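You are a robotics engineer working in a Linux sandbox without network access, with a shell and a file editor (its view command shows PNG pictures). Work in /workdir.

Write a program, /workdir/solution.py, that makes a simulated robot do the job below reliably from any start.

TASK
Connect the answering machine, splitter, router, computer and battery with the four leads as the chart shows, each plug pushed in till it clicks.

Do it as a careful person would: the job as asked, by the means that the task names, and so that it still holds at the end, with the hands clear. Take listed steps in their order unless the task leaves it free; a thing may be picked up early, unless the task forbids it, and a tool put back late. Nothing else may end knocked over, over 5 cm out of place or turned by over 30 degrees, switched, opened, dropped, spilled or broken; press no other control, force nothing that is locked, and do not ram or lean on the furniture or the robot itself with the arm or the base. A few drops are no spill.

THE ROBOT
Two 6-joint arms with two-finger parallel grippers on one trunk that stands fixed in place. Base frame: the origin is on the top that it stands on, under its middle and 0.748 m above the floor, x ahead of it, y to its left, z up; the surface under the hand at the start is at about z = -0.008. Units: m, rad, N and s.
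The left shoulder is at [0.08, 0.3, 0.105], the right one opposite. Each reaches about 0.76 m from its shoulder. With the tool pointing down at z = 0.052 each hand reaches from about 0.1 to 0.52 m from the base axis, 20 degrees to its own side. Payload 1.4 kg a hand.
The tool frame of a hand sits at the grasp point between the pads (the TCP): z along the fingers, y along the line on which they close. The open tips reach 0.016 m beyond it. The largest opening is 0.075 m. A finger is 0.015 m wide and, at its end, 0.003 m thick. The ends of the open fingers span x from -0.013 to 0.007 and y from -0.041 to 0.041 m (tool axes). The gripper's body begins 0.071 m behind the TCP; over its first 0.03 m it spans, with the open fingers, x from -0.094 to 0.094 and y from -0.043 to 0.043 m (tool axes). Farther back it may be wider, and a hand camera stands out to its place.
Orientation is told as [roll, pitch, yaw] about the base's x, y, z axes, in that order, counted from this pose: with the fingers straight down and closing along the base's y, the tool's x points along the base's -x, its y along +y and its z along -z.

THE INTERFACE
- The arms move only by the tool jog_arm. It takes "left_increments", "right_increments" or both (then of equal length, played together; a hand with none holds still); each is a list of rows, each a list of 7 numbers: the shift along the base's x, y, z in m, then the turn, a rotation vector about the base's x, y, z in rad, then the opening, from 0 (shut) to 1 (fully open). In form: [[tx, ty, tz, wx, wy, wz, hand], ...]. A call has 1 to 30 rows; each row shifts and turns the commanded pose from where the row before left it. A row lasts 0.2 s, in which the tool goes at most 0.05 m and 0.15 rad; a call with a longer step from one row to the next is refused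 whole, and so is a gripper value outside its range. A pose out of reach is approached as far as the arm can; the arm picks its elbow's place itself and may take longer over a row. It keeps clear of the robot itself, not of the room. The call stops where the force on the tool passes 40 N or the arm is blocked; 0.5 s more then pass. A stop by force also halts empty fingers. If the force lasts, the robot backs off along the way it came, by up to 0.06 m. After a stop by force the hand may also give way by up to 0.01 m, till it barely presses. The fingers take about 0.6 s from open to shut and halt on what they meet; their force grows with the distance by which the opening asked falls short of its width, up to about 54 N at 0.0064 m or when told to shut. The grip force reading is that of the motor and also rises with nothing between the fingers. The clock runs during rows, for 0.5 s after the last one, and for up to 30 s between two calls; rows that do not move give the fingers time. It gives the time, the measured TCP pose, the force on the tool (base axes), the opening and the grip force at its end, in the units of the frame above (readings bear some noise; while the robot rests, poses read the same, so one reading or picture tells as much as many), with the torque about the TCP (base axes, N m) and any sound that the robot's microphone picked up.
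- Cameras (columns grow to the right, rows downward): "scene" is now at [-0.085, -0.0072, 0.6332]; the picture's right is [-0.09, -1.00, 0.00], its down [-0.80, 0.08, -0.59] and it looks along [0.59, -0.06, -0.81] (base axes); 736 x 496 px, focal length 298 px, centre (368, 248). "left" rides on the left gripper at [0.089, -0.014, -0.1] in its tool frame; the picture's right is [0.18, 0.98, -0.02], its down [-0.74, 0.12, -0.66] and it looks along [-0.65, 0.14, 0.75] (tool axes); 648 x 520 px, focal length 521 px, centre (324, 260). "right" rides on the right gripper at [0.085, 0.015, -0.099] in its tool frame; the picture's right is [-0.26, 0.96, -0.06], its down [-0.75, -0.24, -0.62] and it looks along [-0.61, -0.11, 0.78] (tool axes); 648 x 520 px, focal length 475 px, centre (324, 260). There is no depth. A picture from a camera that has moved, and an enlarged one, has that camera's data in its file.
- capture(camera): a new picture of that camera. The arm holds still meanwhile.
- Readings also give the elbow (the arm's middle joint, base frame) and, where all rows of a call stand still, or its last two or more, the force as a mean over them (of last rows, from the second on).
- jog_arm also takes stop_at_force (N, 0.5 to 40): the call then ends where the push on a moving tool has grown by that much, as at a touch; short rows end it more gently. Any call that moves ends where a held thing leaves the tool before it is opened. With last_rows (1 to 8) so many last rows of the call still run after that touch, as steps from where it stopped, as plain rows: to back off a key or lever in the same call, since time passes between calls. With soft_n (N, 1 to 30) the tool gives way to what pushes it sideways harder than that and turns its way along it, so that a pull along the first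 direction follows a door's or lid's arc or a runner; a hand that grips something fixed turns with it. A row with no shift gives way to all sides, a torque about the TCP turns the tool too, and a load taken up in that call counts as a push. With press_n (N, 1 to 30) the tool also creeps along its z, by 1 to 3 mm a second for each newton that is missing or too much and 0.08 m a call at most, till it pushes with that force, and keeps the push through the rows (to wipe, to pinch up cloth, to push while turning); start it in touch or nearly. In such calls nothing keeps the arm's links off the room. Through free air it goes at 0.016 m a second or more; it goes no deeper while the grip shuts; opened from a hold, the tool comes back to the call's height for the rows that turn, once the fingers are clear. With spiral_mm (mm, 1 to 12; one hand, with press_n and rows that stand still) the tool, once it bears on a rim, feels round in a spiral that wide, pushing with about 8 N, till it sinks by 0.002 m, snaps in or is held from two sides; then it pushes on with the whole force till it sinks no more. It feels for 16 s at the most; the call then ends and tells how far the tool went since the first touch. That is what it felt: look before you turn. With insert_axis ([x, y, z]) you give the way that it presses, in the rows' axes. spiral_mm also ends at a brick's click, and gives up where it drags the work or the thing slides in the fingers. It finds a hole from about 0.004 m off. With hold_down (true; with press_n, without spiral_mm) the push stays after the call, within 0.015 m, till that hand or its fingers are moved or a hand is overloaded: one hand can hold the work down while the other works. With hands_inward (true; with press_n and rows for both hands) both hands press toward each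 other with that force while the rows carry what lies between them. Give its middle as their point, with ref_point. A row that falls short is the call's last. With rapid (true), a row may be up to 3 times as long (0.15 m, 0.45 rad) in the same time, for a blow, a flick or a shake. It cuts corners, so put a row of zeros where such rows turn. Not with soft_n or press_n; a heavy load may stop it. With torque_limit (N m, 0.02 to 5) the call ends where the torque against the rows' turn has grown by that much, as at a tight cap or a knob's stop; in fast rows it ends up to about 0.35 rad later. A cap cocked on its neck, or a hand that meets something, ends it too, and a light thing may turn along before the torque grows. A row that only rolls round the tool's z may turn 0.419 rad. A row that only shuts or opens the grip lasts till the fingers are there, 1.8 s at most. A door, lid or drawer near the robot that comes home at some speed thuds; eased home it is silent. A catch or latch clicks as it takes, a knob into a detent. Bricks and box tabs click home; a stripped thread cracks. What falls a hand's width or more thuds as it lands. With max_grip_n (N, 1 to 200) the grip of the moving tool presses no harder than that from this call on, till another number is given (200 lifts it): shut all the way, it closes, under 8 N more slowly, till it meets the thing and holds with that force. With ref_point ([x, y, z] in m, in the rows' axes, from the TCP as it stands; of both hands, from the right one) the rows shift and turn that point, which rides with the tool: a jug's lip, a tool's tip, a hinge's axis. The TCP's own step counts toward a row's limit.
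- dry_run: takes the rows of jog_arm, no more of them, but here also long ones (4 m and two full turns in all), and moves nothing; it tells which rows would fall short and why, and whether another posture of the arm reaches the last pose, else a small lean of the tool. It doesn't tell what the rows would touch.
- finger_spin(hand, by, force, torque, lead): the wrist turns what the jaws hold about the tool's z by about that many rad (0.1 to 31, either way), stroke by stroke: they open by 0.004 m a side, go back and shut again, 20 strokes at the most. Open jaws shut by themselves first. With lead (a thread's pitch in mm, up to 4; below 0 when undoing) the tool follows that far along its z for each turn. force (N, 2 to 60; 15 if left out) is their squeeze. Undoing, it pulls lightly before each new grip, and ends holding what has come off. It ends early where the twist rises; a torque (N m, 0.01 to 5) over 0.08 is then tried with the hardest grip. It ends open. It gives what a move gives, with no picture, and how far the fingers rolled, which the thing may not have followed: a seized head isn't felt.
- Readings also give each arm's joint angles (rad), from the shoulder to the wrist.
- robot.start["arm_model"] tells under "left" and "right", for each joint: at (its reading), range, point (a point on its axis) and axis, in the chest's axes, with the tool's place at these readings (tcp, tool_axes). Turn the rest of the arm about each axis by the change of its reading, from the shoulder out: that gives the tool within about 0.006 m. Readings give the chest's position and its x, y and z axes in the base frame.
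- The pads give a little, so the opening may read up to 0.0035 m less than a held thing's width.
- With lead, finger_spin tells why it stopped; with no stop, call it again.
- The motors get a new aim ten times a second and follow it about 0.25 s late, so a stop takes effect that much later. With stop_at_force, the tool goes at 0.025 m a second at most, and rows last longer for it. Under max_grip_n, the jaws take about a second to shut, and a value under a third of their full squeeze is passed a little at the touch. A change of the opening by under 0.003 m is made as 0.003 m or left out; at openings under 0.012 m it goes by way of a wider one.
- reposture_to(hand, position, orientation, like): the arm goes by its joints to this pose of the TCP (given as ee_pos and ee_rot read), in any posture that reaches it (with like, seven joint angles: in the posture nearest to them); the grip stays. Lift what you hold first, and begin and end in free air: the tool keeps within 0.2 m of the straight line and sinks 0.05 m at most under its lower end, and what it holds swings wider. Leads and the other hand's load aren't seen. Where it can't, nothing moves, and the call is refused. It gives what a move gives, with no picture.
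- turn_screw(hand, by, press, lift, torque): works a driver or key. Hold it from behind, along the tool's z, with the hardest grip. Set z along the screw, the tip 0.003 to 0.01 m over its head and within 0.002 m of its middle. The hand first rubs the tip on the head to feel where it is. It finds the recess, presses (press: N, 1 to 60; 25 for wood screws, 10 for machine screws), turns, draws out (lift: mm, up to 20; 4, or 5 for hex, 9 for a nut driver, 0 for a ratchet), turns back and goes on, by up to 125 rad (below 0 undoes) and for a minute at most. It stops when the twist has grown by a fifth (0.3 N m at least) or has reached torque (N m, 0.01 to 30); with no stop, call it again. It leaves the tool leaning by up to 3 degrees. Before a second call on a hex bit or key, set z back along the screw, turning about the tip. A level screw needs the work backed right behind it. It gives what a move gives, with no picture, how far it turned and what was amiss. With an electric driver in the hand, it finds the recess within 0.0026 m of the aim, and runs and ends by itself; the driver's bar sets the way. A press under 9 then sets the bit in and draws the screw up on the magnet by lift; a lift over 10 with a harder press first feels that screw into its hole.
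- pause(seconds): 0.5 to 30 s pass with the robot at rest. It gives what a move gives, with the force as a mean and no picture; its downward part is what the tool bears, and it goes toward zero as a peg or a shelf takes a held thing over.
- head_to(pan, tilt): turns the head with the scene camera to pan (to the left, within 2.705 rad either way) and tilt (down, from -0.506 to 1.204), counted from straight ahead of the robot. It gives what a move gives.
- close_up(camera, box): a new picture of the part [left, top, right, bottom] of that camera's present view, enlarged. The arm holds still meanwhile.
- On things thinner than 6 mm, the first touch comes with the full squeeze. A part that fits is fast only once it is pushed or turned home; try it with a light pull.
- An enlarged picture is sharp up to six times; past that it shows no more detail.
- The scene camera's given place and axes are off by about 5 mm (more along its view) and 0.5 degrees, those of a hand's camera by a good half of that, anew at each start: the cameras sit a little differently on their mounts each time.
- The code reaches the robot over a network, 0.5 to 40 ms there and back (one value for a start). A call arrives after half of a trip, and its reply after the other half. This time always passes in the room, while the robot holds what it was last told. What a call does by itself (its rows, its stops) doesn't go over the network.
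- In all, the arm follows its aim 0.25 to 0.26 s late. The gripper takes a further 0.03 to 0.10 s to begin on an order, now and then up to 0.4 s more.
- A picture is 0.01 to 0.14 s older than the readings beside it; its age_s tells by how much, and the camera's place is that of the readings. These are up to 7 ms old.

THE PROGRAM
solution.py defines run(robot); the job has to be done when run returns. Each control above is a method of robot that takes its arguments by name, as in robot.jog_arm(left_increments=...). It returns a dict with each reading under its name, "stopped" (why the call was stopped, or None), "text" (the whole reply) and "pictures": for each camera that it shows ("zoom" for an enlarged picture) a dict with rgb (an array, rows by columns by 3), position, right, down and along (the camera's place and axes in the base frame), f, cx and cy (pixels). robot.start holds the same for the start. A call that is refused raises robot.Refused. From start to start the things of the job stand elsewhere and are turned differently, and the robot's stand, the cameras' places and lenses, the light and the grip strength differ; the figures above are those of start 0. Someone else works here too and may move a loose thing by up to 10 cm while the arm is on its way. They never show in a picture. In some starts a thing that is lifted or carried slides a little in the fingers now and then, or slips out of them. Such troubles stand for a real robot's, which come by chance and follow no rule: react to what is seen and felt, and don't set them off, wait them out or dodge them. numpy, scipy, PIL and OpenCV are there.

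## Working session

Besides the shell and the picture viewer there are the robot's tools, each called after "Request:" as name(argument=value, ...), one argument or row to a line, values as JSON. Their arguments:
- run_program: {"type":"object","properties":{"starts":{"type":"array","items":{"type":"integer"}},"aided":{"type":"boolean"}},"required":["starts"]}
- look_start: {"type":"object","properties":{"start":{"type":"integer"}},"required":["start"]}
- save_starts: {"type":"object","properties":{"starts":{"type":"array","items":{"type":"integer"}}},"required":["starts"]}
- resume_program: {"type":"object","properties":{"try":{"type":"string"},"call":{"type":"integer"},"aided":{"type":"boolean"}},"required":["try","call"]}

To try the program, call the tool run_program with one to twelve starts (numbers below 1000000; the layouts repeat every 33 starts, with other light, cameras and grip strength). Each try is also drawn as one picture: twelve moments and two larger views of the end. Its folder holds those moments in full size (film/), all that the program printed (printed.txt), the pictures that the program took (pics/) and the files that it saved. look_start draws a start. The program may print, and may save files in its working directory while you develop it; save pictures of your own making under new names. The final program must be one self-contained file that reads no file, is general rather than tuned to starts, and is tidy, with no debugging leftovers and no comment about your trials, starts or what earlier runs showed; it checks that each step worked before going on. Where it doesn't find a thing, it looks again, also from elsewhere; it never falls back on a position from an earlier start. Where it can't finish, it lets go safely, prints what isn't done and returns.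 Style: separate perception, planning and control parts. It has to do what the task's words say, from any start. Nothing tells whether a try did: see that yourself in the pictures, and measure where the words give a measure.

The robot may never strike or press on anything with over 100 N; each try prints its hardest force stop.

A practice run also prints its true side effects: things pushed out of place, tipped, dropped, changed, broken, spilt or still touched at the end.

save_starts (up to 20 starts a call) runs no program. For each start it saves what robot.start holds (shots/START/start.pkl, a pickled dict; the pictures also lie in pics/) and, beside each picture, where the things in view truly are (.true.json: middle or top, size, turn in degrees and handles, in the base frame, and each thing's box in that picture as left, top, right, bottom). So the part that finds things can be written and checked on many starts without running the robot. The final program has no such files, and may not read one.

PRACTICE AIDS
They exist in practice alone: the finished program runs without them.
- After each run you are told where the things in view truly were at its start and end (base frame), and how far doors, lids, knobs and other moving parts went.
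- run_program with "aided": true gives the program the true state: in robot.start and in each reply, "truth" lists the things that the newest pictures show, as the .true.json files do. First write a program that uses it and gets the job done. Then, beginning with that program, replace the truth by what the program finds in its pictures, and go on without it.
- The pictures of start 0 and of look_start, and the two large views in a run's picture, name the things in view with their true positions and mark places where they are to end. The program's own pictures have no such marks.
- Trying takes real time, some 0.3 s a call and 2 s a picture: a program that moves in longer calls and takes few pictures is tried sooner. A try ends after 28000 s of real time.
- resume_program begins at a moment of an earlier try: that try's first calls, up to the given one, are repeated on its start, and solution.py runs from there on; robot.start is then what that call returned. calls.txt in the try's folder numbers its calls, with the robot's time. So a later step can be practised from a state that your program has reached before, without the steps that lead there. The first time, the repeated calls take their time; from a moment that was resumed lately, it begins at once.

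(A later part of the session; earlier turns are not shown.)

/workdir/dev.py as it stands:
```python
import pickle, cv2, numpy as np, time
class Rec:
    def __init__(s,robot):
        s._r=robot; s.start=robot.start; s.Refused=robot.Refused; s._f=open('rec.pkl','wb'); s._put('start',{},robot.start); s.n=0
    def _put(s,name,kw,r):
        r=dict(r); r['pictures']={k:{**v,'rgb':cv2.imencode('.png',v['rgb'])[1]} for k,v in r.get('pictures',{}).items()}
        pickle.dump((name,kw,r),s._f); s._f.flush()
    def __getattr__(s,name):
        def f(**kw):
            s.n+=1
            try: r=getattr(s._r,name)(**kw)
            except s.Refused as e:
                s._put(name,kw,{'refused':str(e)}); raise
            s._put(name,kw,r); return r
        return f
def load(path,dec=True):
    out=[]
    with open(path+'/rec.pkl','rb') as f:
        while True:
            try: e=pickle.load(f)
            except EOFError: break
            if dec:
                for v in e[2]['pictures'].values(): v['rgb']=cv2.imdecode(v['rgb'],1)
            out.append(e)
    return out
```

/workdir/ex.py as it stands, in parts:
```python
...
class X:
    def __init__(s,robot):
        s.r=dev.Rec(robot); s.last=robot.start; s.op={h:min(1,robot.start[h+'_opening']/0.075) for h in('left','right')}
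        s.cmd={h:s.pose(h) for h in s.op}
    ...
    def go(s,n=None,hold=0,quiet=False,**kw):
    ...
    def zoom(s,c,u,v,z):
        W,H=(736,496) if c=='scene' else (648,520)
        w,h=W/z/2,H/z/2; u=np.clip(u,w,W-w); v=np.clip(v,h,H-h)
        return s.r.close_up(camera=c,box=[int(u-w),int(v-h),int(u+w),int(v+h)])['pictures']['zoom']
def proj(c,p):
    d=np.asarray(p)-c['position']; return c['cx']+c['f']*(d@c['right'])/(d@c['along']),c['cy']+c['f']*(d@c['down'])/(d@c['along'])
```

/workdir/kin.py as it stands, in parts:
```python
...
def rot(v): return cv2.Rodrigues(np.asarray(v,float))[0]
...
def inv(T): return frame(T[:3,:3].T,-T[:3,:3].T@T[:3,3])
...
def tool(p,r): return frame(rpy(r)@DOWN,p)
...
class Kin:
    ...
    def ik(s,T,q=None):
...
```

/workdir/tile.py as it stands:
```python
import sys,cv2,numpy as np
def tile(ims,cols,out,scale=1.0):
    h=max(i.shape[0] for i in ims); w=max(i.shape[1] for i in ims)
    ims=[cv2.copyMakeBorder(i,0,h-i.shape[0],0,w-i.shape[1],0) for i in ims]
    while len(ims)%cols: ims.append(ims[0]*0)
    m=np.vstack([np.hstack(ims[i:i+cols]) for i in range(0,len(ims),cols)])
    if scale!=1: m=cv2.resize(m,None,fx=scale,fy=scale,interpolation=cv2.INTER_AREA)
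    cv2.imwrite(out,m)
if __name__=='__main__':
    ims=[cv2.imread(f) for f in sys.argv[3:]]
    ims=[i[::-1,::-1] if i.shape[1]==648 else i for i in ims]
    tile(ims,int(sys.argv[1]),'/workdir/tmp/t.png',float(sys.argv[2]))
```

View /workdir/tmp/t.png

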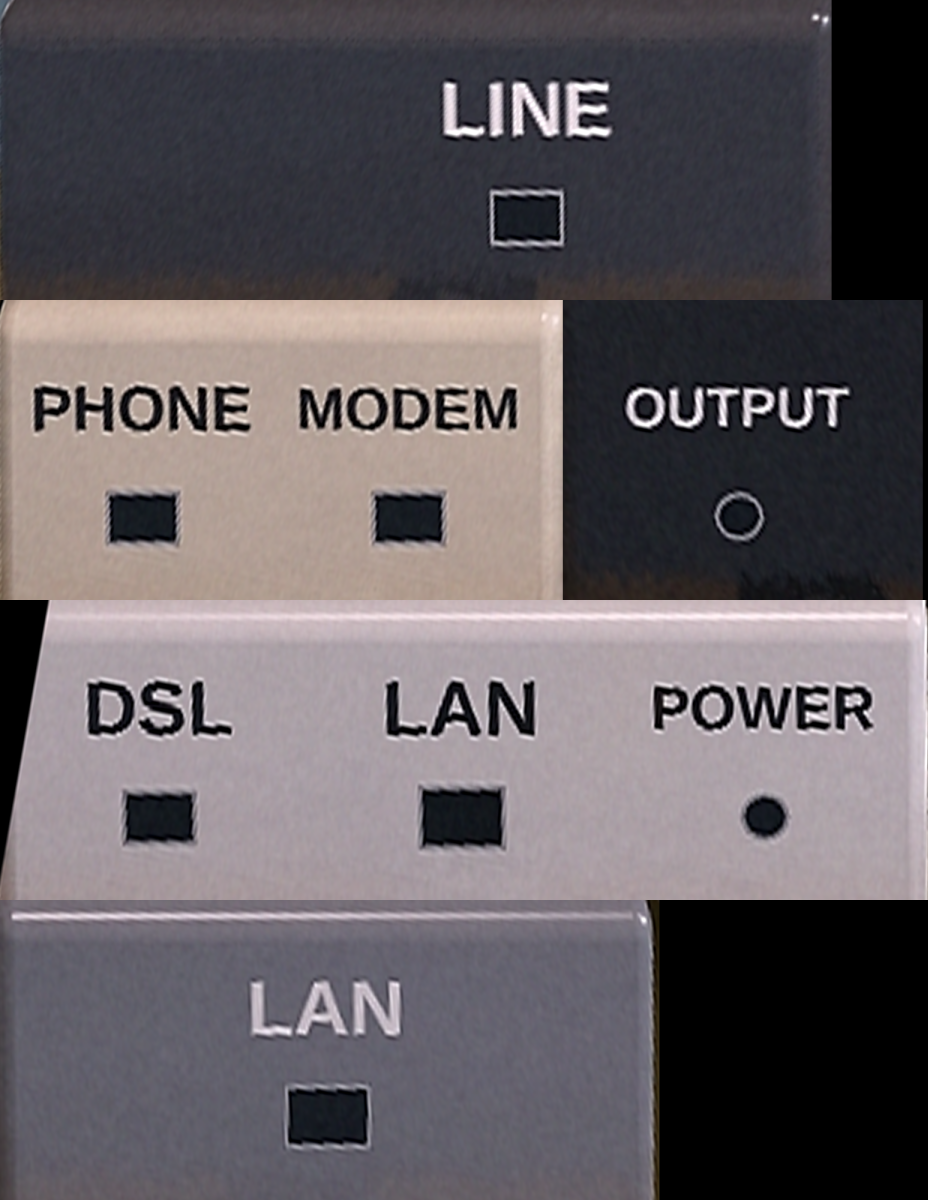

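```bash
cd /workdir; cat > src/1_geometry.py <<'E'
"""Connect five devices with four leads, as their wiring chart shows.

Parts: geometry, shapes of the things, perception, planning, control, and the job itself.
Poses are 4 x 4 matrices, twists are (shift, turn) 6-vectors; units are m, rad, N and s.
"""
import itertools
from collections import namedtuple
from functools import cached_property

import cv2
import numpy as np
from scipy import ndimage
from scipy.spatial import ConvexHull
from scipy.spatial.transform import Rotation

# ======================================================================================
# Geometry
# ======================================================================================

MM = 0.001
DEG = np.pi / 180


def frame(place=(0, 0, 0), turn=(0, 0, 0)):
    """The pose at a place, turned by a rotation vector or matrix."""
    pose = np.eye(4)
    turn = np.asarray(turn, float)
    pose[:3, :3] = turn if turn.ndim == 2 else cv2.Rodrigues(turn)[0]
    pose[:3, 3] = place
    return pose


def inverse(pose):
    return frame(-pose[:3, :3].T @ pose[:3, 3], pose[:3, :3].T)


def transform(pose, points):
    return np.asarray(points) @ pose[:3, :3].T + pose[:3, 3]


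def raised(pose, height):
    return frame((0, 0, height)) @ pose


def heading(pose):
    return np.arctan2(pose[1, 0], pose[0, 0])


def wrap(angle):
    return (angle + np.pi) % (2 * np.pi) - np.pi


def unit(vectors):
    return vectors / np.maximum(np.linalg.norm(vectors, axis=-1, keepdims=True), 1e-12)


def difference(goal, pose):
    """The shift and the turn on the spot that take a pose to a goal."""
    turn = Rotation.from_matrix(goal[:3, :3] @ pose[:3, :3].T).as_rotvec()
    return np.r_[goal[:3, 3] - pose[:3, 3], turn]


def stepped(pose, step):
    """The pose after a shift and a turn on the spot."""
    return frame(pose[:3, 3] + step[:3], frame(turn=step[3:])[:3, :3] @ pose[:3, :3])


def screw(twist):
    """The motion that a twist makes."""
    shift, turn = twist[:3], twist[3:]
    swing = np.cross(turn, shift)
    return frame(shift + swing / 2 + np.cross(turn, swing) / 6, turn)


def twists(pose, shifts=1.0, turns=1.0):
    """Six twists (columns): shifts along and turns about the axes of a pose, of given sizes."""
    axes = pose[:3, :3]
    basis = np.block([[axes, np.cross(pose[:3, 3], axes.T).T], [np.zeros((3, 3)), axes]])
    return basis * np.r_[np.broadcast_to(shifts, 3), np.broadcast_to(turns, 3)]


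def grid(*axes):
    return np.array(list(itertools.product(*axes)), float)


class Solid:
    """A convex body."""

    def __init__(self, corners):
        self.corners = np.asarray(corners, float)
        hull = ConvexHull(self.corners)
        self.faces = hull.equations
        self.planes = np.unique(hull.equations.round(6), axis=0)
        ridges = [(face, other, *np.delete(hull.simplices[face], k))
                  for face, others in enumerate(hull.neighbors)
                  for k, other in enumerate(others) if face < other]
        self.sides, self.ends = np.hsplit(np.array(ridges), 2)
        self.sharp = np.prod(self.faces[self.sides, :3], axis=1).sum(axis=1) < 0.5

    def lines(self, eye):
        """The outline and the sharp ridges that an eye sees, as pairs of points."""
        seen = (self.faces @ np.r_[eye, 1] > 0)[self.sides].sum(axis=1)
        return self.corners[self.ends[(seen == 1) | (seen == 2) & self.sharp]]

    def clearance(self, points):
        """How far points lie outside the body, at least."""
        return (points @ self.planes[:, :3].T + self.planes[:, 3]).max(axis=-1)

    def hides(self, eye, points, margin=-0.1 * MM):
        """Which points the body, grown by a margin, hides from an eye."""
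        rate = (points - eye) @ self.planes[:, :3].T + 1e-15
        crossing = (margin - self.planes @ np.r_[eye, 1]) / rate
        enter = np.where(rate < 0, crossing, 0).max(axis=1)
        leave = np.where(rate > 0, crossing, 1).min(axis=1)
        return enter < leave


def box(xs, ys, zs, radius=0.0):
    """A box with the given extents and rounded edges."""
    corners = grid(xs, ys, zs)
    if not radius:
        return Solid(corners)
    outward = np.sign(corners - corners.mean(axis=0))[:, None]
    octant = unit(np.array([p for p in grid(*[range(4)] * 3) if p.sum() == 3]))
    return Solid((corners[:, None] + radius * outward * (octant - 1)).reshape(-1, 3))


def circle(count=16):
    angles = np.arange(count) * 2 * np.pi / count
    return np.c_[np.cos(angles), np.sin(angles)]


def cone(xs, radii):
    """A round body along x."""
    return Solid([(x, *(radius * p)) for x, radius in zip(xs, radii) for p in circle()])


class Shape:
    """A thing to look for: convex bodies, and printed loops with the dark side on their left."""

    def __init__(self, solids, loops=()):
        self.solids = list(solids)
        marks = [np.stack([loop, np.roll(loop, -1, axis=0)], axis=1) for loop in loops]
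        self.marks = np.concatenate(marks + [np.zeros((0, 2, 3))])

    def hides(self, eye, points, margin=-0.1 * MM):
        return np.any([solid.hides(eye, points, margin) for solid in self.solids], axis=0)

    def clearance(self, points):
        return np.min([solid.clearance(points) for solid in self.solids], axis=0)

    def edges(self, eye, spacing):
        """Points on the edges, that angle apart: places, directions, and which are printed."""
        lines = np.concatenate([self.marks] + [solid.lines(eye) for solid in self.solids])
        rays = unit(lines - eye)
        span = np.linalg.norm(rays[:, 1] - rays[:, 0], axis=1) + 1e-12
        total = np.cumsum(span)
        at = np.arange(spacing / 2, total[-1], spacing)
        line = np.searchsorted(total, at)
        along = lines[line, 1] - lines[line, 0]
        points = lines[line, 1] - along * ((total[line] - at) / span[line])[:, None]
        return points, unit(along), line < len(self.marks)


E
cat > src/2_shapes.py <<'E'
# ======================================================================================
# Shapes of the things
# ======================================================================================
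# Panel frame: origin on the table under the middle of the devices' fronts, x into the
# sockets, z up.  Plug frame: origin where nose and body meet, x along the nose, z up.

Device = namedtuple("Device", "middle width depth top shade vents")
Socket = namedtuple("Socket", "device label y kind")
Kind = namedtuple("Kind", "length nose hole round")

BOARD = ((-0.022, 0.142), (-0.373, 0.373), (0.0, 0.012))
DEVICES = {
    "answering machine": Device(0.278, 0.140, 0.115, 0.078, 0.25, None),
    "splitter": Device(0.1365, 0.095, 0.068, 0.080, 0.9, None),
    "router": Device(-0.0115, 0.155, 0.110, 0.082, 1.0, (0.0540, 0.0099, 0.056)),
    "computer": Device(-0.169, 0.110, 0.110, 0.078, 0.55, (0.0540, 0.0099, 0.040)),
    "battery": Device(-0.298, 0.100, 0.120, 0.087, 0.15, None),
}
PHONE = Kind(0.012, (0.0097, 0.0066), (0.0111, 0.0080), False)
NETWORK = Kind(0.013, (0.0117, 0.0080), (0.0131, 0.0094), False)
POWER = Kind(0.010, (0.0055, 0.0055), (0.0067, 0.0067), True)
SOCKET_HEIGHT = 0.044
CHART = {
    "white": (Socket("answering machine", "LINE", 0.2596, PHONE),
              Socket("splitter", "PHONE", 0.1605, PHONE)),
    "grey": (Socket("splitter", "MODEM", 0.1159, PHONE),
             Socket("router", "DSL", 0.0400, PHONE)),
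    "yellow": (Socket("router", "LAN", -0.0107, NETWORK),
               Socket("computer", "LAN", -0.1680, NETWORK)),
    "black": (Socket("router", "POWER", -0.0613, POWER),
              Socket("battery", "OUTPUT", -0.2778, POWER)),
}
SOCKETS = [socket for pair in CHART.values() for socket in pair]

# The labels' letters: advance and pen strokes (x, y, x, y, ...) in hundredths of an em.
LETTERS = {
    "A": (72, (10, 6, 36, 63, 63, 6), (20, 23, 52, 23)),
    "D": (72, (14, 6, 14, 63, 35, 63, 54, 55, 61, 35, 54, 14, 35, 6, 14, 6)),
    "E": (67, (54, 63, 14, 63, 14, 6, 56, 6), (14, 35, 51, 35)),
    "H": (72, (14, 6, 14, 63), (58, 6, 58, 63), (14, 35, 58, 35)),
    "I": (28, (14, 6, 14, 63)),
    "L": (61, (14, 63, 14, 6, 51, 6)),
    "M": (83, (13, 6, 13, 63, 19, 63, 42, 6, 64, 63, 70, 63, 70, 6)),
    "N": (72, (13, 6, 13, 63, 17, 63, 55, 6, 59, 6, 59, 63)),
    "O": (78, (39, 5, 19, 13, 11, 35, 19, 56, 39, 64, 59, 56, 66, 35, 59, 13, 39, 5)),
    "P": (67, (14, 6, 14, 63, 40, 63, 52, 59, 56, 47, 52, 35, 40, 30, 14, 30)),
    "R": (72, (14, 6, 14, 63, 43, 63, 55, 59, 59, 48, 54, 36, 43, 32, 14, 32), (43, 32, 60, 6)),
    "S": (67, (53, 53, 47, 62, 33, 64, 19, 61, 13, 50, 19, 41, 47, 30, 55, 20, 49, 8, 33, 5,
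               18, 8, 10, 17)),
    "T": (61, (8, 63, 53, 63), (31, 63, 31, 6)),
    "U": (72, (13, 63, 13, 25, 19, 10, 36, 5, 52, 10, 59, 25, 59, 63)),
    "W": (94, (8, 63, 25, 6, 47, 63, 69, 6, 86, 63)),
}
LABEL_RISE, LABEL_EM, LABEL_WIDTH = 0.018, 0.0128, 0.036
SQUARE = np.array([(-1, -1), (1, -1), (1, 1), (-1, 1)], float)


def label_loops(text):
    """The outlines of a label about its middle (right, up), with the ink on their left."""
    ink, cursor = np.zeros((100, 100 * len(text)), np.uint8), 10
    for letter in text:
        advance, *strokes = LETTERS[letter]
        cv2.polylines(ink, [np.reshape(s, (-1, 2)) + (cursor, 15) for s in strokes], False, 1)
        cursor += advance
    ink = cv2.dilate(ink, np.ones((11, 15), np.uint8))
    left, low, width, height = cv2.boundingRect(ink)
    middle = (left + (width - 1) / 2, low + (height - 1) / 2)
    scale = min(LABEL_EM / 100, LABEL_WIDTH / (width - 1))
    outlines, _ = cv2.findContours(ink, cv2.RETR_LIST, cv2.CHAIN_APPROX_NONE)
    return [(cv2.approxPolyDP(o, 1.0, True)[::-1, 0] - middle) * scale for o in outlines]


def socket_loops(socket):
    """The hole, its light rim and its label, on the device's front."""
    shade = DEVICES[socket.device].shade
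    form = circle() if socket.kind.round else SQUARE
    half = np.array(socket.kind.hole) / 2
    loops = [form * half]
    if shade < 0.4:
        loops.append(form[::-1] * (half + 0.7 * MM))
    for loop in label_loops(socket.label):
        loops.append((loop if shade > 0.7 else loop[::-1]) + (0, LABEL_RISE))
    return [np.c_[0 * p[:, 0], socket.y - p[:, 0], SOCKET_HEIGHT + p[:, 1]] for p in loops]


def device_box(device, radius=0.0):
    sides = (device.middle - device.width / 2, device.middle + device.width / 2)
    return box((0, device.depth), sides, (BOARD[2][1], device.top), radius)


def panel_shape():
    solids = [box(*BOARD, 0.002)]
    loops = [loop for socket in SOCKETS for loop in socket_loops(socket)]
    for device in DEVICES.values():
        tab = (device.middle - 0.012, device.middle + 0.012)
        solids += [device_box(device, 0.004), box((-0.019, 0.004), tab, (0.012, 0.015), 0.0005)]
        if device.vents:
            first, pitch, reach = device.vents
            loops += [np.c_[SQUARE * (0.002, reach) + (first + k * pitch, device.middle),
                            [device.top] * 4] for k in range(5)]
    return Shape(solids, loops)


PLUG_LENGTH, PLUG_WIDTH, PLUG_HEIGHT, BOOT_LENGTH = 0.026, 0.013, 0.012, 0.010


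def plug_shape(kind):
    both = np.array([-0.5, 0.5])
    body = box((-PLUG_LENGTH, 0), both * PLUG_WIDTH, both * PLUG_HEIGHT, 0.002)
    boot = cone((-PLUG_LENGTH - BOOT_LENGTH, MM - PLUG_LENGTH), (0.0028, 0.0042))
    if kind.round:
        nose = cone((0, kind.length), [kind.nose[0] / 2] * 2)
    else:
        nose = box((0, kind.length), both * kind.nose[0], both * kind.nose[1])
    return Shape([body, nose, boot])


PANEL = panel_shape()
PLUGS = {lead: plug_shape(pair[0].kind) for lead, pair in CHART.items()}


E
cat > src/3_fit.py <<'E'
# ======================================================================================
# Perception: fitting shapes to pictures
# ======================================================================================

DIRECTIONS = 16
Outline = namedtuple("Outline", "pixels normals printed flow")
Fit = namedtuple("Fit", "pose information support count score")


class View:
    """A picture with its camera (x right, y down, z along)."""

    def __init__(self, picture):
        self.rgb = np.asarray(picture["rgb"], np.float32)
        self.size = np.array(self.rgb.shape[1::-1])
        self.focal = picture["f"]
        self.centre = np.array([picture["cx"], picture["cy"]]) - 0.5
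        left, _, right = np.linalg.svd(np.c_[picture["right"], picture["down"], picture["along"]])
        self.stated = frame(picture["position"], left @ right)

    def project(self, points):
        return self.centre + self.focal * points[..., :2] / np.maximum(points[..., 2:], 1e-4)

    def rays(self, pixels):
        return np.c_[(pixels - self.centre) / self.focal, np.ones(len(pixels))]

    def shows(self, pixels, border=3):
        return np.all((pixels >= border) & (pixels <= self.size - 1 - border), axis=-1)

    @staticmethod
    def sample(image, pixels):
        return cv2.remap(image, pixels.astype(np.float32), None, cv2.INTER_LINEAR,
                         borderMode=cv2.BORDER_REPLICATE)

    @cached_property
    def channels(self):
        """Brightness and two opponent colours."""
        mix = np.float32([[0.33, 0.45, 0.22], [0.45, 0.0, -0.45], [-0.22, 0.44, -0.22]])
        return cv2.GaussianBlur(self.rgb @ mix.T, (0, 0), 0.9)

    @cached_property
    def slopes(self):
        return [cv2.Scharr(self.channels, -1, *d, scale=1 / 32) for d in ((1, 0), (0, 1))]

    @cached_property
    def faintest(self):
        """The least slope that counts as an edge, well above the picture's grain."""
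        return max(1.0, 3.2 * np.median(np.hypot(*self.slopes)[::4, ::4, 0]))

    @cached_property
    def edge_distances(self):
        """Distance to the next edge, by the direction it brightens in; then either way round."""
        strongest = np.hypot(*self.slopes).argmax(axis=2)[..., None]
        dx, dy = (np.take_along_axis(slope, strongest, 2)[..., 0] for slope in self.slopes)
        edges = cv2.Canny(np.int16(dx * 64), np.int16(dy * 64), 64 * self.faintest,
                          110 * self.faintest, L2gradient=True)
        rows, columns = np.nonzero(edges)
        angles = np.arctan2(dy[rows, columns], dx[rows, columns])
        maps = []
        for k in range(DIRECTIONS):
            alike = np.abs(wrap(angles - k * 2 * np.pi / DIRECTIONS)) < 22 * DEG
            free = np.ones(edges.shape, np.uint8)
            free[rows[alike], columns[alike]] = 0
            maps.append(np.uint8(np.minimum(cv2.distanceTransform(free, cv2.DIST_L2, 3), 63) * 4))
        maps = np.array(maps)
        return np.concatenate([maps, np.minimum(maps, np.roll(maps, DIRECTIONS // 2, axis=0))])


class Matcher:
    """Finds a shape's pose in a camera's frame, near a guess.

    The columns of `spread` are twists, one standard deviation long, by which the guess may be
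    off.  `covers` lists what may stand in the way, as (shape, pose, margin).
    """

    def __init__(self, view, shape, guess, spread, covers=(), spacing=3.0):
        self.view, self.shape, self.guess, self.spread = view, shape, guess, spread
        self.covers, self.spacing = covers, spacing

    def pose(self, offset):
        return screw(self.spread @ offset) @ self.guess

    def outline(self, offset):
        """The edges in sight, and how their pixels flow as the offset changes."""
        view, pose = self.view, self.pose(offset)
        eye = inverse(pose)[:3, 3]
        local, along, printed = self.shape.edges(eye, self.spacing / view.focal)
        points = transform(pose, local)
        seen = np.flatnonzero(view.shows(view.project(points)))
        seen = seen[~self.shape.hides(eye, local[seen])]
        for shape, where, margin in self.covers:
            back = inverse(where)
            seen = seen[~shape.hides(back[:3, 3], transform(back, points[seen]), margin)]
        points, along = points[seen], along[seen] @ pose[:3, :3].T
        pixels = view.project(points)
        ahead = unit(view.project(points + 1e-5 * along) - pixels)
        motion = self.spread[:3].T + np.cross(self.spread[3:].T, points[:, None])
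        flow = (view.project(points[:, None] + 1e-3 * motion) - pixels[:, None]) / 1e-3
        return Outline(pixels, ahead[:, ::-1] * (-1, 1), printed[seen], flow)

    def agreement(self, outline, steps, tolerance):
        """For each step from the outline's offset, how well each of its points meets an edge."""
        pixels = outline.pixels + np.tensordot(steps, outline.flow, (1, 1))
        inside = np.clip(np.rint(pixels), 0, self.view.size - 1).astype(np.int32)
        angles = np.arctan2(outline.normals[:, 1], outline.normals[:, 0])
        layer = np.rint(angles * DIRECTIONS / (2 * np.pi)).astype(int) % DIRECTIONS
        layer += DIRECTIONS * ~outline.printed
        worth = np.float32(np.exp(-0.5 * (np.arange(256) / 4 / tolerance) ** 2))
        return worth[self.view.edge_distances[layer, inside[..., 1], inside[..., 0]]]

    def search(self, outline, count):
        """Promising offsets, from a swarm that gathers where the edges agree."""
        outline = Outline(*(part[::len(part) // 300 + 1] for part in outline))
        metric = np.einsum("nik,njk->ij", outline.flow, outline.flow) / len(outline.flow)
        sizes, modes = np.linalg.eigh(metric)
        sizes = np.sqrt(np.maximum(sizes, 1e-9))
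        random = np.random.default_rng(0)
        tolerance = np.clip(sizes[-1] / 3, 2.0, 9.0)
        number = int(np.clip(20 * np.prod(1 + 1.5 * sizes / tolerance), 300, 6000))
        swarm = random.normal(size=(number, len(sizes))) * 1.3
        while True:
            worth = self.agreement(outline, swarm, tolerance).mean(axis=1)
            swarm = swarm[np.argsort(0.004 * (swarm ** 2).sum(axis=1) - worth)]
            leaders = []
            while len(swarm) and len(leaders) < 10:
                leaders.append(swarm[0])
                apart = np.linalg.norm((swarm - swarm[0]) @ modes * sizes, axis=1)
                swarm = swarm[apart > 1.5 * tolerance + 1]
            if tolerance < 1.8:
                return leaders[:count]
            stir = random.normal(size=(100, len(sizes))) * np.minimum(0.6 * tolerance / sizes, 0.7)
            stir[0] = 0
            swarm = (np.array(leaders)[:, None] + stir @ modes.T).reshape(-1, len(sizes))
            tolerance *= 0.75

    def gaps(self, outline, reach):
        """How far along each normal the likeliest edge lies, and whether there is one."""
        view = self.view
        steps = np.arange(-reach - 0.5, reach + 0.6, 0.5)
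        pixels = outline.pixels[:, None] + steps[:, None] * outline.normals[:, None]
        across = sum(view.sample(slope, pixels) * outline.normals[:, k, None, None]
                     for k, slope in enumerate(view.slopes))
        slope = np.where(outline.printed[:, None], across[..., 0], np.linalg.norm(across, axis=2))
        before, middle, after = slope[:, :-2], slope[:, 1:-1], slope[:, 2:]
        peak = (middle >= before) & (middle > after) & (middle > view.faintest)
        worth = peak * np.sqrt(np.abs(middle)) * np.exp(-(steps[1:-1] / reach) ** 2)
        best = np.arange(len(slope)), worth.argmax(axis=1)
        bend = np.maximum(2 * middle[best] - before[best] - after[best], 1e-6)
        between = np.clip(0.25 * (after[best] - before[best]) / bend, -0.25, 0.25)
        return steps[1:-1][best[1]] + between, peak[best]

    def settle(self, offset):
        """Pull the outline onto the picture's edges."""
        information = np.zeros((len(offset), len(offset)))
        for reach in (5, 3, 2, 2):
            outline = self.outline(offset)
            if len(outline.pixels) < 10:
                return Fit(self.pose(offset), information, 0.0, 0, -1.0)
            rate = np.einsum("nik,nk->ni", outline.flow, outline.normals)
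            step = np.zeros(len(offset))
            for _ in range(3):
                moved = outline._replace(pixels=outline.pixels + step @ outline.flow)
                gap, found = self.gaps(moved, reach)
                weight = found / (1 + (gap / (0.35 * reach)) ** 2) * self.spacing / 4
                information = rate.T @ (rate * weight[:, None])
                step += np.linalg.solve(information + np.eye(len(offset)),
                                        rate.T @ (weight * gap) - offset - step)
            offset = offset + step
        support = float(self.agreement(outline, step[None], 1.5).mean())
        return Fit(self.pose(offset), information, support, len(outline.pixels),
                   support - 0.004 * offset @ offset)

    def best(self, tries=3):
        origin = np.zeros(self.spread.shape[1])
        outline = self.outline(origin)
        starts = self.search(outline, tries) if len(outline.pixels) >= 10 else [origin]
        return max(map(self.settle, starts), key=lambda fit: fit.score)


E
cat > src/4_scene.py <<'E'
# ======================================================================================
# Perception: the panel and the leads, from the head
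# ======================================================================================


def panel_swatches():
    """Points on and around the panel with their expected brightness and warmth."""
    swatches = []
    for device in DEVICES.values():
        warmth = 0.4 if device is DEVICES["splitter"] else 0.0
        for y in device.middle + device.width * np.linspace(-0.42, 0.42, 5):
            places = [(0, y, 0.03)] + [(k * device.depth, y, device.top) for k in (0.05, 0.35, 0.9)]
            swatches += [(*place, device.shade, warmth) for place in places]
    for y in np.linspace(*BOARD[1], 26)[1:-1]:
        swatches += [(-0.013, y, BOARD[2][1], np.nan, 1.0), (-0.04, y, 0.0, np.nan, -1.0)]
    return np.hsplit(np.array(swatches), (3, 4))


def correlation(rows, pattern):
    rows, pattern = rows - rows.mean(axis=1, keepdims=True), pattern - pattern.mean()
    return rows @ unit(pattern) / np.sqrt((rows ** 2).sum(axis=1) + 9 * len(pattern))


def guess_panel(view):
    """The panel's rough pose in the base frame, from its pattern of light and dark boxes."""
    points, shade, warmth = panel_swatches()
    boxes = ~np.isnan(shade[:, 0])
    to_camera = inverse(view.stated)
    places = grid(np.arange(0.25, 0.65, 0.008), np.arange(-0.6, 0.6, 0.012), [0])
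    found = []
    for yaw in np.arange(-60, 61, 2) * DEG:
        turned = transform(to_camera @ frame(turn=(0, 0, yaw)), points)
        pixels = view.project(turned + (places @ to_camera[:3, :3].T)[:, None])
        seen = view.sample(view.channels, pixels)
        worth = (correlation(seen[:, boxes, 0], shade[boxes, 0])
                 + correlation(seen[..., 1], warmth[:, 0]))
        found.append((worth.max(), frame(places[worth.argmax()], (0, 0, yaw))))
    return max(found, key=lambda pair: pair[0])[1]


E
cat > build.sh <<'E'
#!/bin/bash
cd /workdir; cat src/[0-9]*.py > sol.py
E
chmod +x build.sh; ./build.sh
cat > viz.py <<'E'
import cv2,numpy as np
from tile import tile
import sol
def draw(view,items,up=1,flip=None,crop=None,text=None):
    im=np.clip(view.rgb,0,255).astype('u1')[:,:,::-1].copy()
    if up!=1: im=cv2.resize(im,None,fx=up,fy=up,interpolation=cv2.INTER_CUBIC)
    for it in items:
        shape,pose=it[:2]; covers=it[2] if len(it)>2 else ()
        m=sol.Matcher(view,shape,pose,np.eye(6),covers); o=m.outline(np.zeros(6))
        if not len(o.pixels): continue
        a=m.agreement(o,np.zeros((1,6)),1.5)[0]
        for p,g in zip(o.pixels,a):
            q=((p+.5)*up-.5).round().astype(int)
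            im[q[1]:q[1]+1+(up>2),q[0]:q[0]+1+(up>2)]=it[3] if len(it)>3 else (0,255,0) if g>0.5 else (0,0,255)
    if crop is not None:
        u,v,r=crop; im=cv2.getRectSubPix(im,(int(2*r*up),int(2*r*up)),(int(u*up)+.5,int(v*up)+.5))
    if flip or (flip is None and view.size[0]==648): im=im[::-1,::-1].copy()
    if text: cv2.putText(im,text,(3,14),0,0.5,(255,0,255),1)
    return im
E
cat > tmp/t1.py <<'E'
import sys,time; sys.path.insert(0,'/workdir')
from sol import *
import dev,viz,pickle
np.set_printoptions(precision=4,suppress=True,linewidth=200)
ims=[];out=[]
for run in ['005_start0','006_start7','006_start8','006_start21','006_start22']:
    L=dev.load('runs/'+run)
    v=View([e for e in L if e[0]=='capture'][0][2]['pictures']['scene'])
    t=time.time(); P=guess_panel(v); t1=time.time()
    G=inverse(v.stated)@P
    f=Matcher(v,PANEL,G,twists(G,0.008,(.01,.01,.02))).best(); Q=v.stated@f.pose
    print(run,P[:3,3],heading(P),Q[:3,3],difference(Q,np.eye(4))[3:],f[2:],t1-t,time.time()-t1)
    for e in [e for e in L if e[0]=='close_up'][:3+(run[2]=='5')]:
        z=View(e[2]['pictures']['zoom'])
        g=Matcher(z,PANEL,f.pose,twists(G,0.003,(.005,.01,.005))).best()
        print('   ',difference(v.stated@g.pose,Q),g[2:]); ims.append(viz.draw(z,[(PANEL,g.pose)]))
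        out.append((e[2]['pictures']['zoom'],g.pose,run))
viz.tile([ims[i] for i in (1,4,9,11)],2,'tmp/t.png')
pickle.dump(out,open('tmp/scenefits.pkl','wb'))
E
python3 tmp/t1.py
```

```text
005_start0 [0.41  0.048 0.   ] 0.06981317007977318 [ 0.4214  0.0497 -0.0102] [-0.0003 -0.0016  0.077 ] (0.748427152633667, 815, np.float64(0.7330695553249863)) 2.063683271408081 0.1746370792388916
    [-0.0005 -0.0006  0.0006  0.0004  0.0083  0.0001] (0.8020355105400085, 1455, np.float64(0.7986902755168529))
    [-0.0006 -0.0003  0.0002 -0.0032  0.0153 -0.0028] (0.8273178935050964, 2576, np.float64(0.8155438285449575))
    [-0.0018 -0.0001  0.0014  0.0013  0.0165  0.0053] (0.8106175661087036, 2908, np.float64(0.7920563812414884))
    [-0.0048  0.0016  0.0054  0.0016  0.013   0.0009] (0.8430627584457397, 1838, np.float64(0.8108310657773371))
006_start7 [ 0.394 -0.108  0.   ] 0.06981317007977318 [ 0.4    -0.117  -0.0073] [-0.0026  0.0036  0.0619] (0.7091476321220398, 775, np.float64(0.6970603606601706)) 1.937490701675415 0.16434216499328613
    [-0.0009 -0.0006  0.001   0.0037  0.0107  0.0036] (0.781122088432312, 1203, np.float64(0.7707143216575614))
    [-0.0019  0.0003  0.002   0.0108  0.015   0.0114] (0.7899652719497681, 2429, np.float64(0.7352601654523211))
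    [-0.0035  0.0009  0.0036  0.0037  0.0116  0.0056] (0.844771683216095, 2070, np.float64(0.8198994147670375))
006_start8 [ 0.402 -0.048  0.   ] -0.03490658503988659 [ 0.4134 -0.0495 -0.0115] [ 0.0011  0.0011 -0.0471] (0.7368157505989075, 913, np.float64(0.7186716077512435)) 1.7478771209716797 0.18128228187561035
    [-0.0006 -0.0006  0.0004  0.0031  0.0072  0.0011] (0.8102304339408875, 1317, np.float64(0.8062413328395381))
    [-0.0009 -0.0004  0.0006 -0.0014  0.014  -0.0018] (0.807390570640564, 2727, np.float64(0.7980119895612638))
    [-0.0041  0.0013  0.004   0.0051  0.0095  0.0045] (0.8544948697090149, 1834, np.float64(0.8289043476542802))
006_start21 [ 0.418 -0.084  0.   ] 0.6981317007977318 [ 0.4273 -0.0838 -0.0108] [0.0032 0.0011 0.683 ] (0.753960371017456, 735, np.float64(0.7384406586068072)) 1.7256834506988525 0.16005373001098633
    [-0.0017  0.0004  0.002   0.0066  0.0071  0.0054] (0.7919610142707825, 2114, np.float64(0.7694624067889639))
    [-0.001  -0.0005  0.0016 -0.0042  0.0104  0.0014] (0.8233526349067688, 2124, np.float64(0.8149639479094252))
    [ 0.0008 -0.0001 -0.0014 -0.0024 -0.0014 -0.002 ] (0.8766526579856873, 288, np.float64(0.8736874622569754))
006_start22 [0.378 0.3   0.   ] 0.06981317007977318 [ 0.3883  0.2995 -0.0087] [-0.0052 -0.0009  0.104 ] (0.7005338072776794, 735, np.float64(0.6764094765592013)) 1.870856523513794 0.16969847679138184
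    [-0.0014 -0.0023  0.0013  0.0054  0.0114  0.0022] (0.6451748013496399, 1205, np.float64(0.6293753591778191))
    [-0.001  -0.0014  0.0009 -0.0053  0.0153 -0.0029] (0.8154248595237732, 2527, np.float64(0.7998590157186938))
    [-0.0025 -0.0001  0.0023 -0.0037  0.0119 -0.0009] (0.829399824142456, 1900, np.float64(0.816932308060535))
```

View /workdir/tmp/t.png

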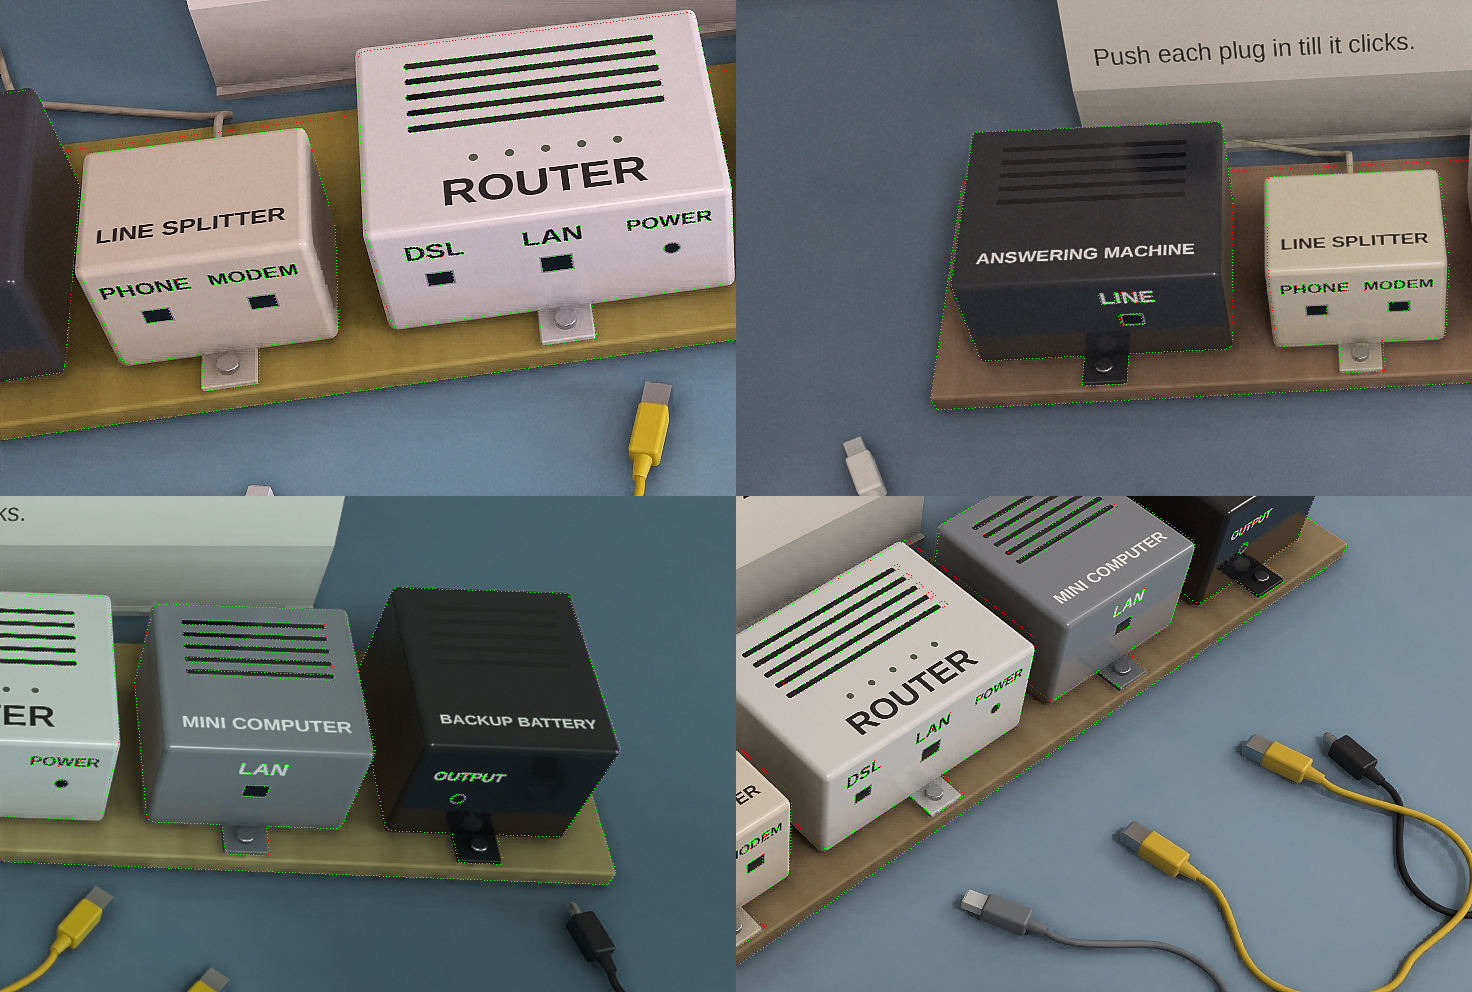

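```bash
cd /workdir; cat > bundle.py <<'E'
from sol import *
def allpts(shape): return np.concatenate([shape.marks.reshape(-1,3)]+[s.corners for s in shape.solids])
def edgels(view,shape,pose,covers,spacing=3):
    eye=inverse(pose)[:3,3]; idx=[np.arange(2*len(shape.marks)).reshape(-1,2)]; o=2*len(shape.marks)
    for s in shape.solids:
        seen=(s.faces@np.r_[eye,1]>0)[s.sides].sum(axis=1)
        idx.append(s.ends[(seen==1)|(seen==2)&s.sharp]+o); o+=len(s.corners)
    idx=np.concatenate(idx); lines=allpts(shape)[idx]
    rays=unit(lines-eye); span=np.linalg.norm(rays[:,1]-rays[:,0],axis=1)+1e-12; total=np.cumsum(span)
    at=np.arange(spacing/view.focal/2,total[-1],spacing/view.focal); line=np.searchsorted(total,at); fr=((total[line]-at)/span[line])[:,None]
    loc=lines[line,1]*(1-fr)+lines[line,0]*fr; al=unit(lines[line,1]-lines[line,0])@pose[:3,:3].T
    P=transform(pose,loc); px=view.project(P); ok=view.shows(px)&~shape.hides(eye,loc)
    for sh,w,m in covers:
        b=inverse(w); ok&=~sh.hides(b[:3,3],transform(b,P),m)
    n=unit(view.project(P+1e-5*al)-px)[:,::-1]*(-1,1)
    return idx[line][ok],fr[ok],Outline(px[ok],n[ok],(line<len(shape.marks))[ok],None)
def bundle(make,params,sig,obs,reaches=(6,4,3,2,2,2),quiet=False):
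    """obs: dicts view, pose, spread, covers, key (shape key), group (shared pose)"""
    K=[k for k in params if k in sig]; p0=dict(params); p=dict(params)
    groups={}
    n=len(K)
    for i,o in enumerate(obs):
        g=o.setdefault('group',i)
        if g not in groups: groups[g]=dict(i=n,guess=o['pose'],spread=o['spread'],z=np.zeros(o['spread'].shape[1])); n+=o['spread'].shape[1]
    keys={o.get('key') for o in obs}
    for reach in reaches:
        S={k:make(p,k) for k in keys}; A={k:allpts(S[k]) for k in keys}
        dA={k:np.array([(allpts(make({**p,q:p[q]+sig[q]*0.01},k))-A[k])*100 for q in K]) for k in keys}
        H=np.eye(n); b=np.zeros(n); b[:len(K)]=[-(p[k]-p0[k])/sig[k] for k in K]; rs=[]
        for g in groups.values(): b[g['i']:g['i']+len(g['z'])]=-g['z']
        for o in obs:
            g=groups[o['group']]; pose=o['pose']=screw(g['spread']@g['z'])@g['guess']; v=o['view']; k=o.get('key')
            idx,fr,ol=edgels(v,S[k],pose,o.get('covers',()))
            if len(idx)<5: continue
            gap,found=Matcher(v,None,None,None).gaps(ol,reach); w=found/(1+(gap/(0.35*reach))**2)*0.5
            P=transform(pose,A[k][idx[:,1]]*(1-fr)+A[k][idx[:,0]]*fr)
            m1=((dA[k][:,idx[:,1]]*(1-fr)+dA[k][:,idx[:,0]]*fr)@pose[:3,:3].T).transpose(1,0,2)
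            m2=g['spread'][:3].T+np.cross(g['spread'][3:].T,P[:,None])
            m=np.concatenate([m1,m2],1)
            Jm=np.einsum('nik,nk->ni',(v.project(P[:,None]+1e-3*m)-ol.pixels[:,None])/1e-3,ol.normals)
            ii=np.r_[np.arange(len(K)),g['i']+np.arange(len(g['z']))]
            H[np.ix_(ii,ii)]+=Jm.T@(Jm*w[:,None]); b[ii]+=Jm.T@(w*gap); rs.append((found.mean(),np.abs(gap[found]).mean()))
        d=np.linalg.solve(H,b)
        for k,x in zip(K,d): p[k]+=x*sig[k]
        for g in groups.values(): g['z']+=d[g['i']:g['i']+len(g['z'])]
        if not quiet: print(reach,np.mean(rs,0))
    sd=np.sqrt(np.diag(np.linalg.inv(H)))
    print(' '.join(f'{k}={p[k]:.2f}±{s*sig[k]:.2f}' for k,s in zip(K,sd)))
    return p
DOWN=np.diag([-1.,1,-1])
def toolpose(r,h): return frame(r[h+'_ee_pos'],Rotation.from_euler('xyz',r[h+'_ee_rot']).as_matrix()@DOWN)
def handviews(L):
    last=None
    for i,(name,kw,r) in enumerate(L):
        if 'left_ee_pos' in r: last=r
        for k,pic in r['pictures'].items():
            h=kw.get('camera',k)
            if h!='scene':
                v=View(pic); T=toolpose(last,h)
                yield dict(i=i,h=h,view=v,T=T,toolcam=inverse(v.stated)@T,open=last[h+'_opening'],q=np.array(last[h+'_joint angles'])[[0,1,3,4,5,6]],truth=r.get('truth'),r=last)
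E
cat > tmp/t2.py <<'E'
import sys,time; sys.path.insert(0,'/workdir')
from bundle import *
import dev,viz,pickle
def make(p,op):
    S=[]
    for s in (1,-1):
        lv=[[(x*MM,s*(op/2+y*MM),p['z'+k]*MM) for x in (p['n'+k],p['f'+k]) for y in (p['i'+k],p['t'+k])] for k in '012']
        S+=[Solid(lv[0]+lv[1]),Solid(lv[1]+lv[2])]
    for s in S: s.sharp[:]=False
    return Shape(S)
p=dict(z0=16,n0=7,f0=-3,i0=0,t0=3,z1=-5,n1=7,f1=-20,i1=0,t1=8,z2=-60,n2=7,f2=-70,i2=0,t2=28)
if __name__=='__main__':
    H=list(handviews(dev.load('runs/005_start0')))
    viz.tile([viz.draw(o['view'],[(make(p,o['open']),o['toolcam'])]) for o in (H[1],H[-1])],2,'tmp/t.png')
E
python3 tmp/t2.py
```

```text
(no output)
```

View /workdir/tmp/t.png

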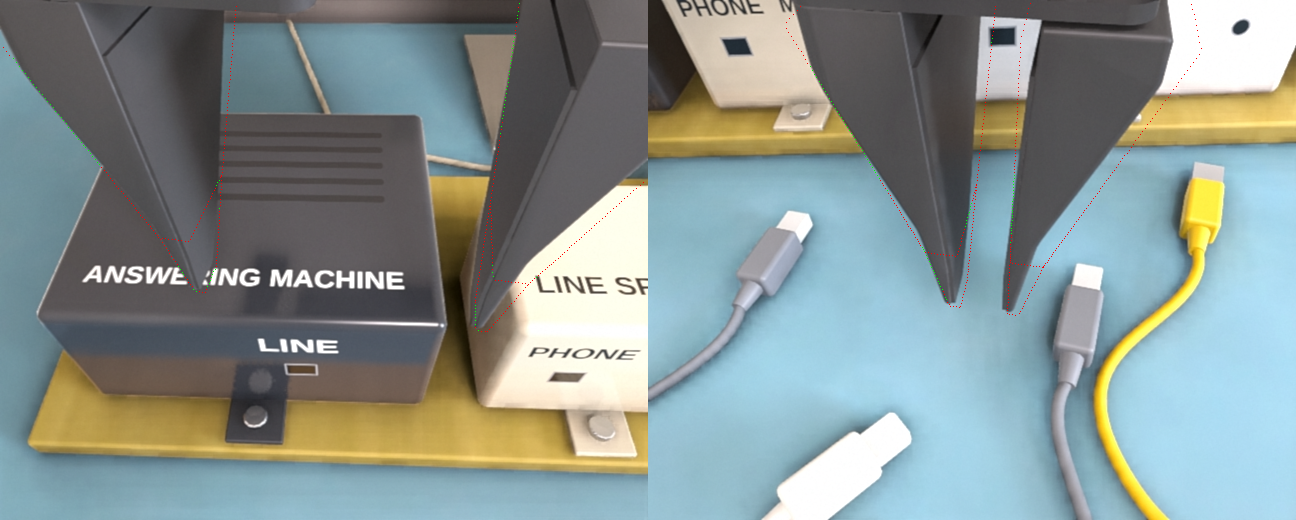

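```bash
cd /workdir; cat > solution.py <<'E'
import sys; sys.path.insert(0,'/workdir')
from ex import *
import sol
def run(robot):
    sys.stdout=open('log.txt','w',buffering=1)
    x=X(robot)
    mid={h:tool([0.3,0.4*s,0.15],[0,-0.4,0.4*s]) for h,s in(('left',1),('right',-1))}
    park={h:tool([0.05,0.6*s,0.15],[0,-0.5,1.6*s]) for h,s in(('left',1),('right',-1))}
    x.go(**mid); x.go(**park)
    x.r.head_to(pan=0,tilt=1.0)
    c=x.pic('scene'); v=sol.View(c)
    G=inv(v.stated)@sol.guess_panel(v)
    P=v.stated@sol.Matcher(v,sol.PANEL,G,sol.twists(G,0.008,(.01,.01,.02))).best().pose
    P=frame(rot([0,0,sol.heading(P)]),P[:3,3])
    np.save('P.npy',P)
    x.zoom('scene',*proj(c,sol.transform(P,[-0.03,0,0])),650/c['f'])
    rng=np.random.default_rng(1)
    for h,s in(('left',1),('right',-1)):
        k=Kin(robot.start,h)
        x.go(**{h:mid[h]})
        for so in sorted(sol.SOCKETS,key=lambda o:-s*o.y):
            for j,(dx,z,op,da) in enumerate(((-0.09,0.07,0.6,0.3),(-0.04,0.052,0.17,0.0))):
                T=P@tool([dx,so.y+da*rng.normal()*0.03,z],[0,-0.45+da*rng.uniform(0,1),da*rng.normal()])
                if k.ik(T) is None: continue
                x.op[h]=op
                x.go(**{h:T},hold=2); x.pic(h)
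            if so.label==('MODEM' if s>0 else 'POWER') and k.ik(T) is not None:
                for d in ([0,3,0],[0,0,0],[0,-3,0],[0,0,0],[0,0,4],[0,0,-4]):
                    x.go(**{h:frame(None,np.array(d)*0.001)@T},hold=1); x.pic(h)
        x.go(**{h:frame(None,[-0.06,0,0.06])@x.cmd[h]})
        x.go(**{h:mid[h]}); x.go(**{h:park[h]})
E
```

```text
(no output)
```

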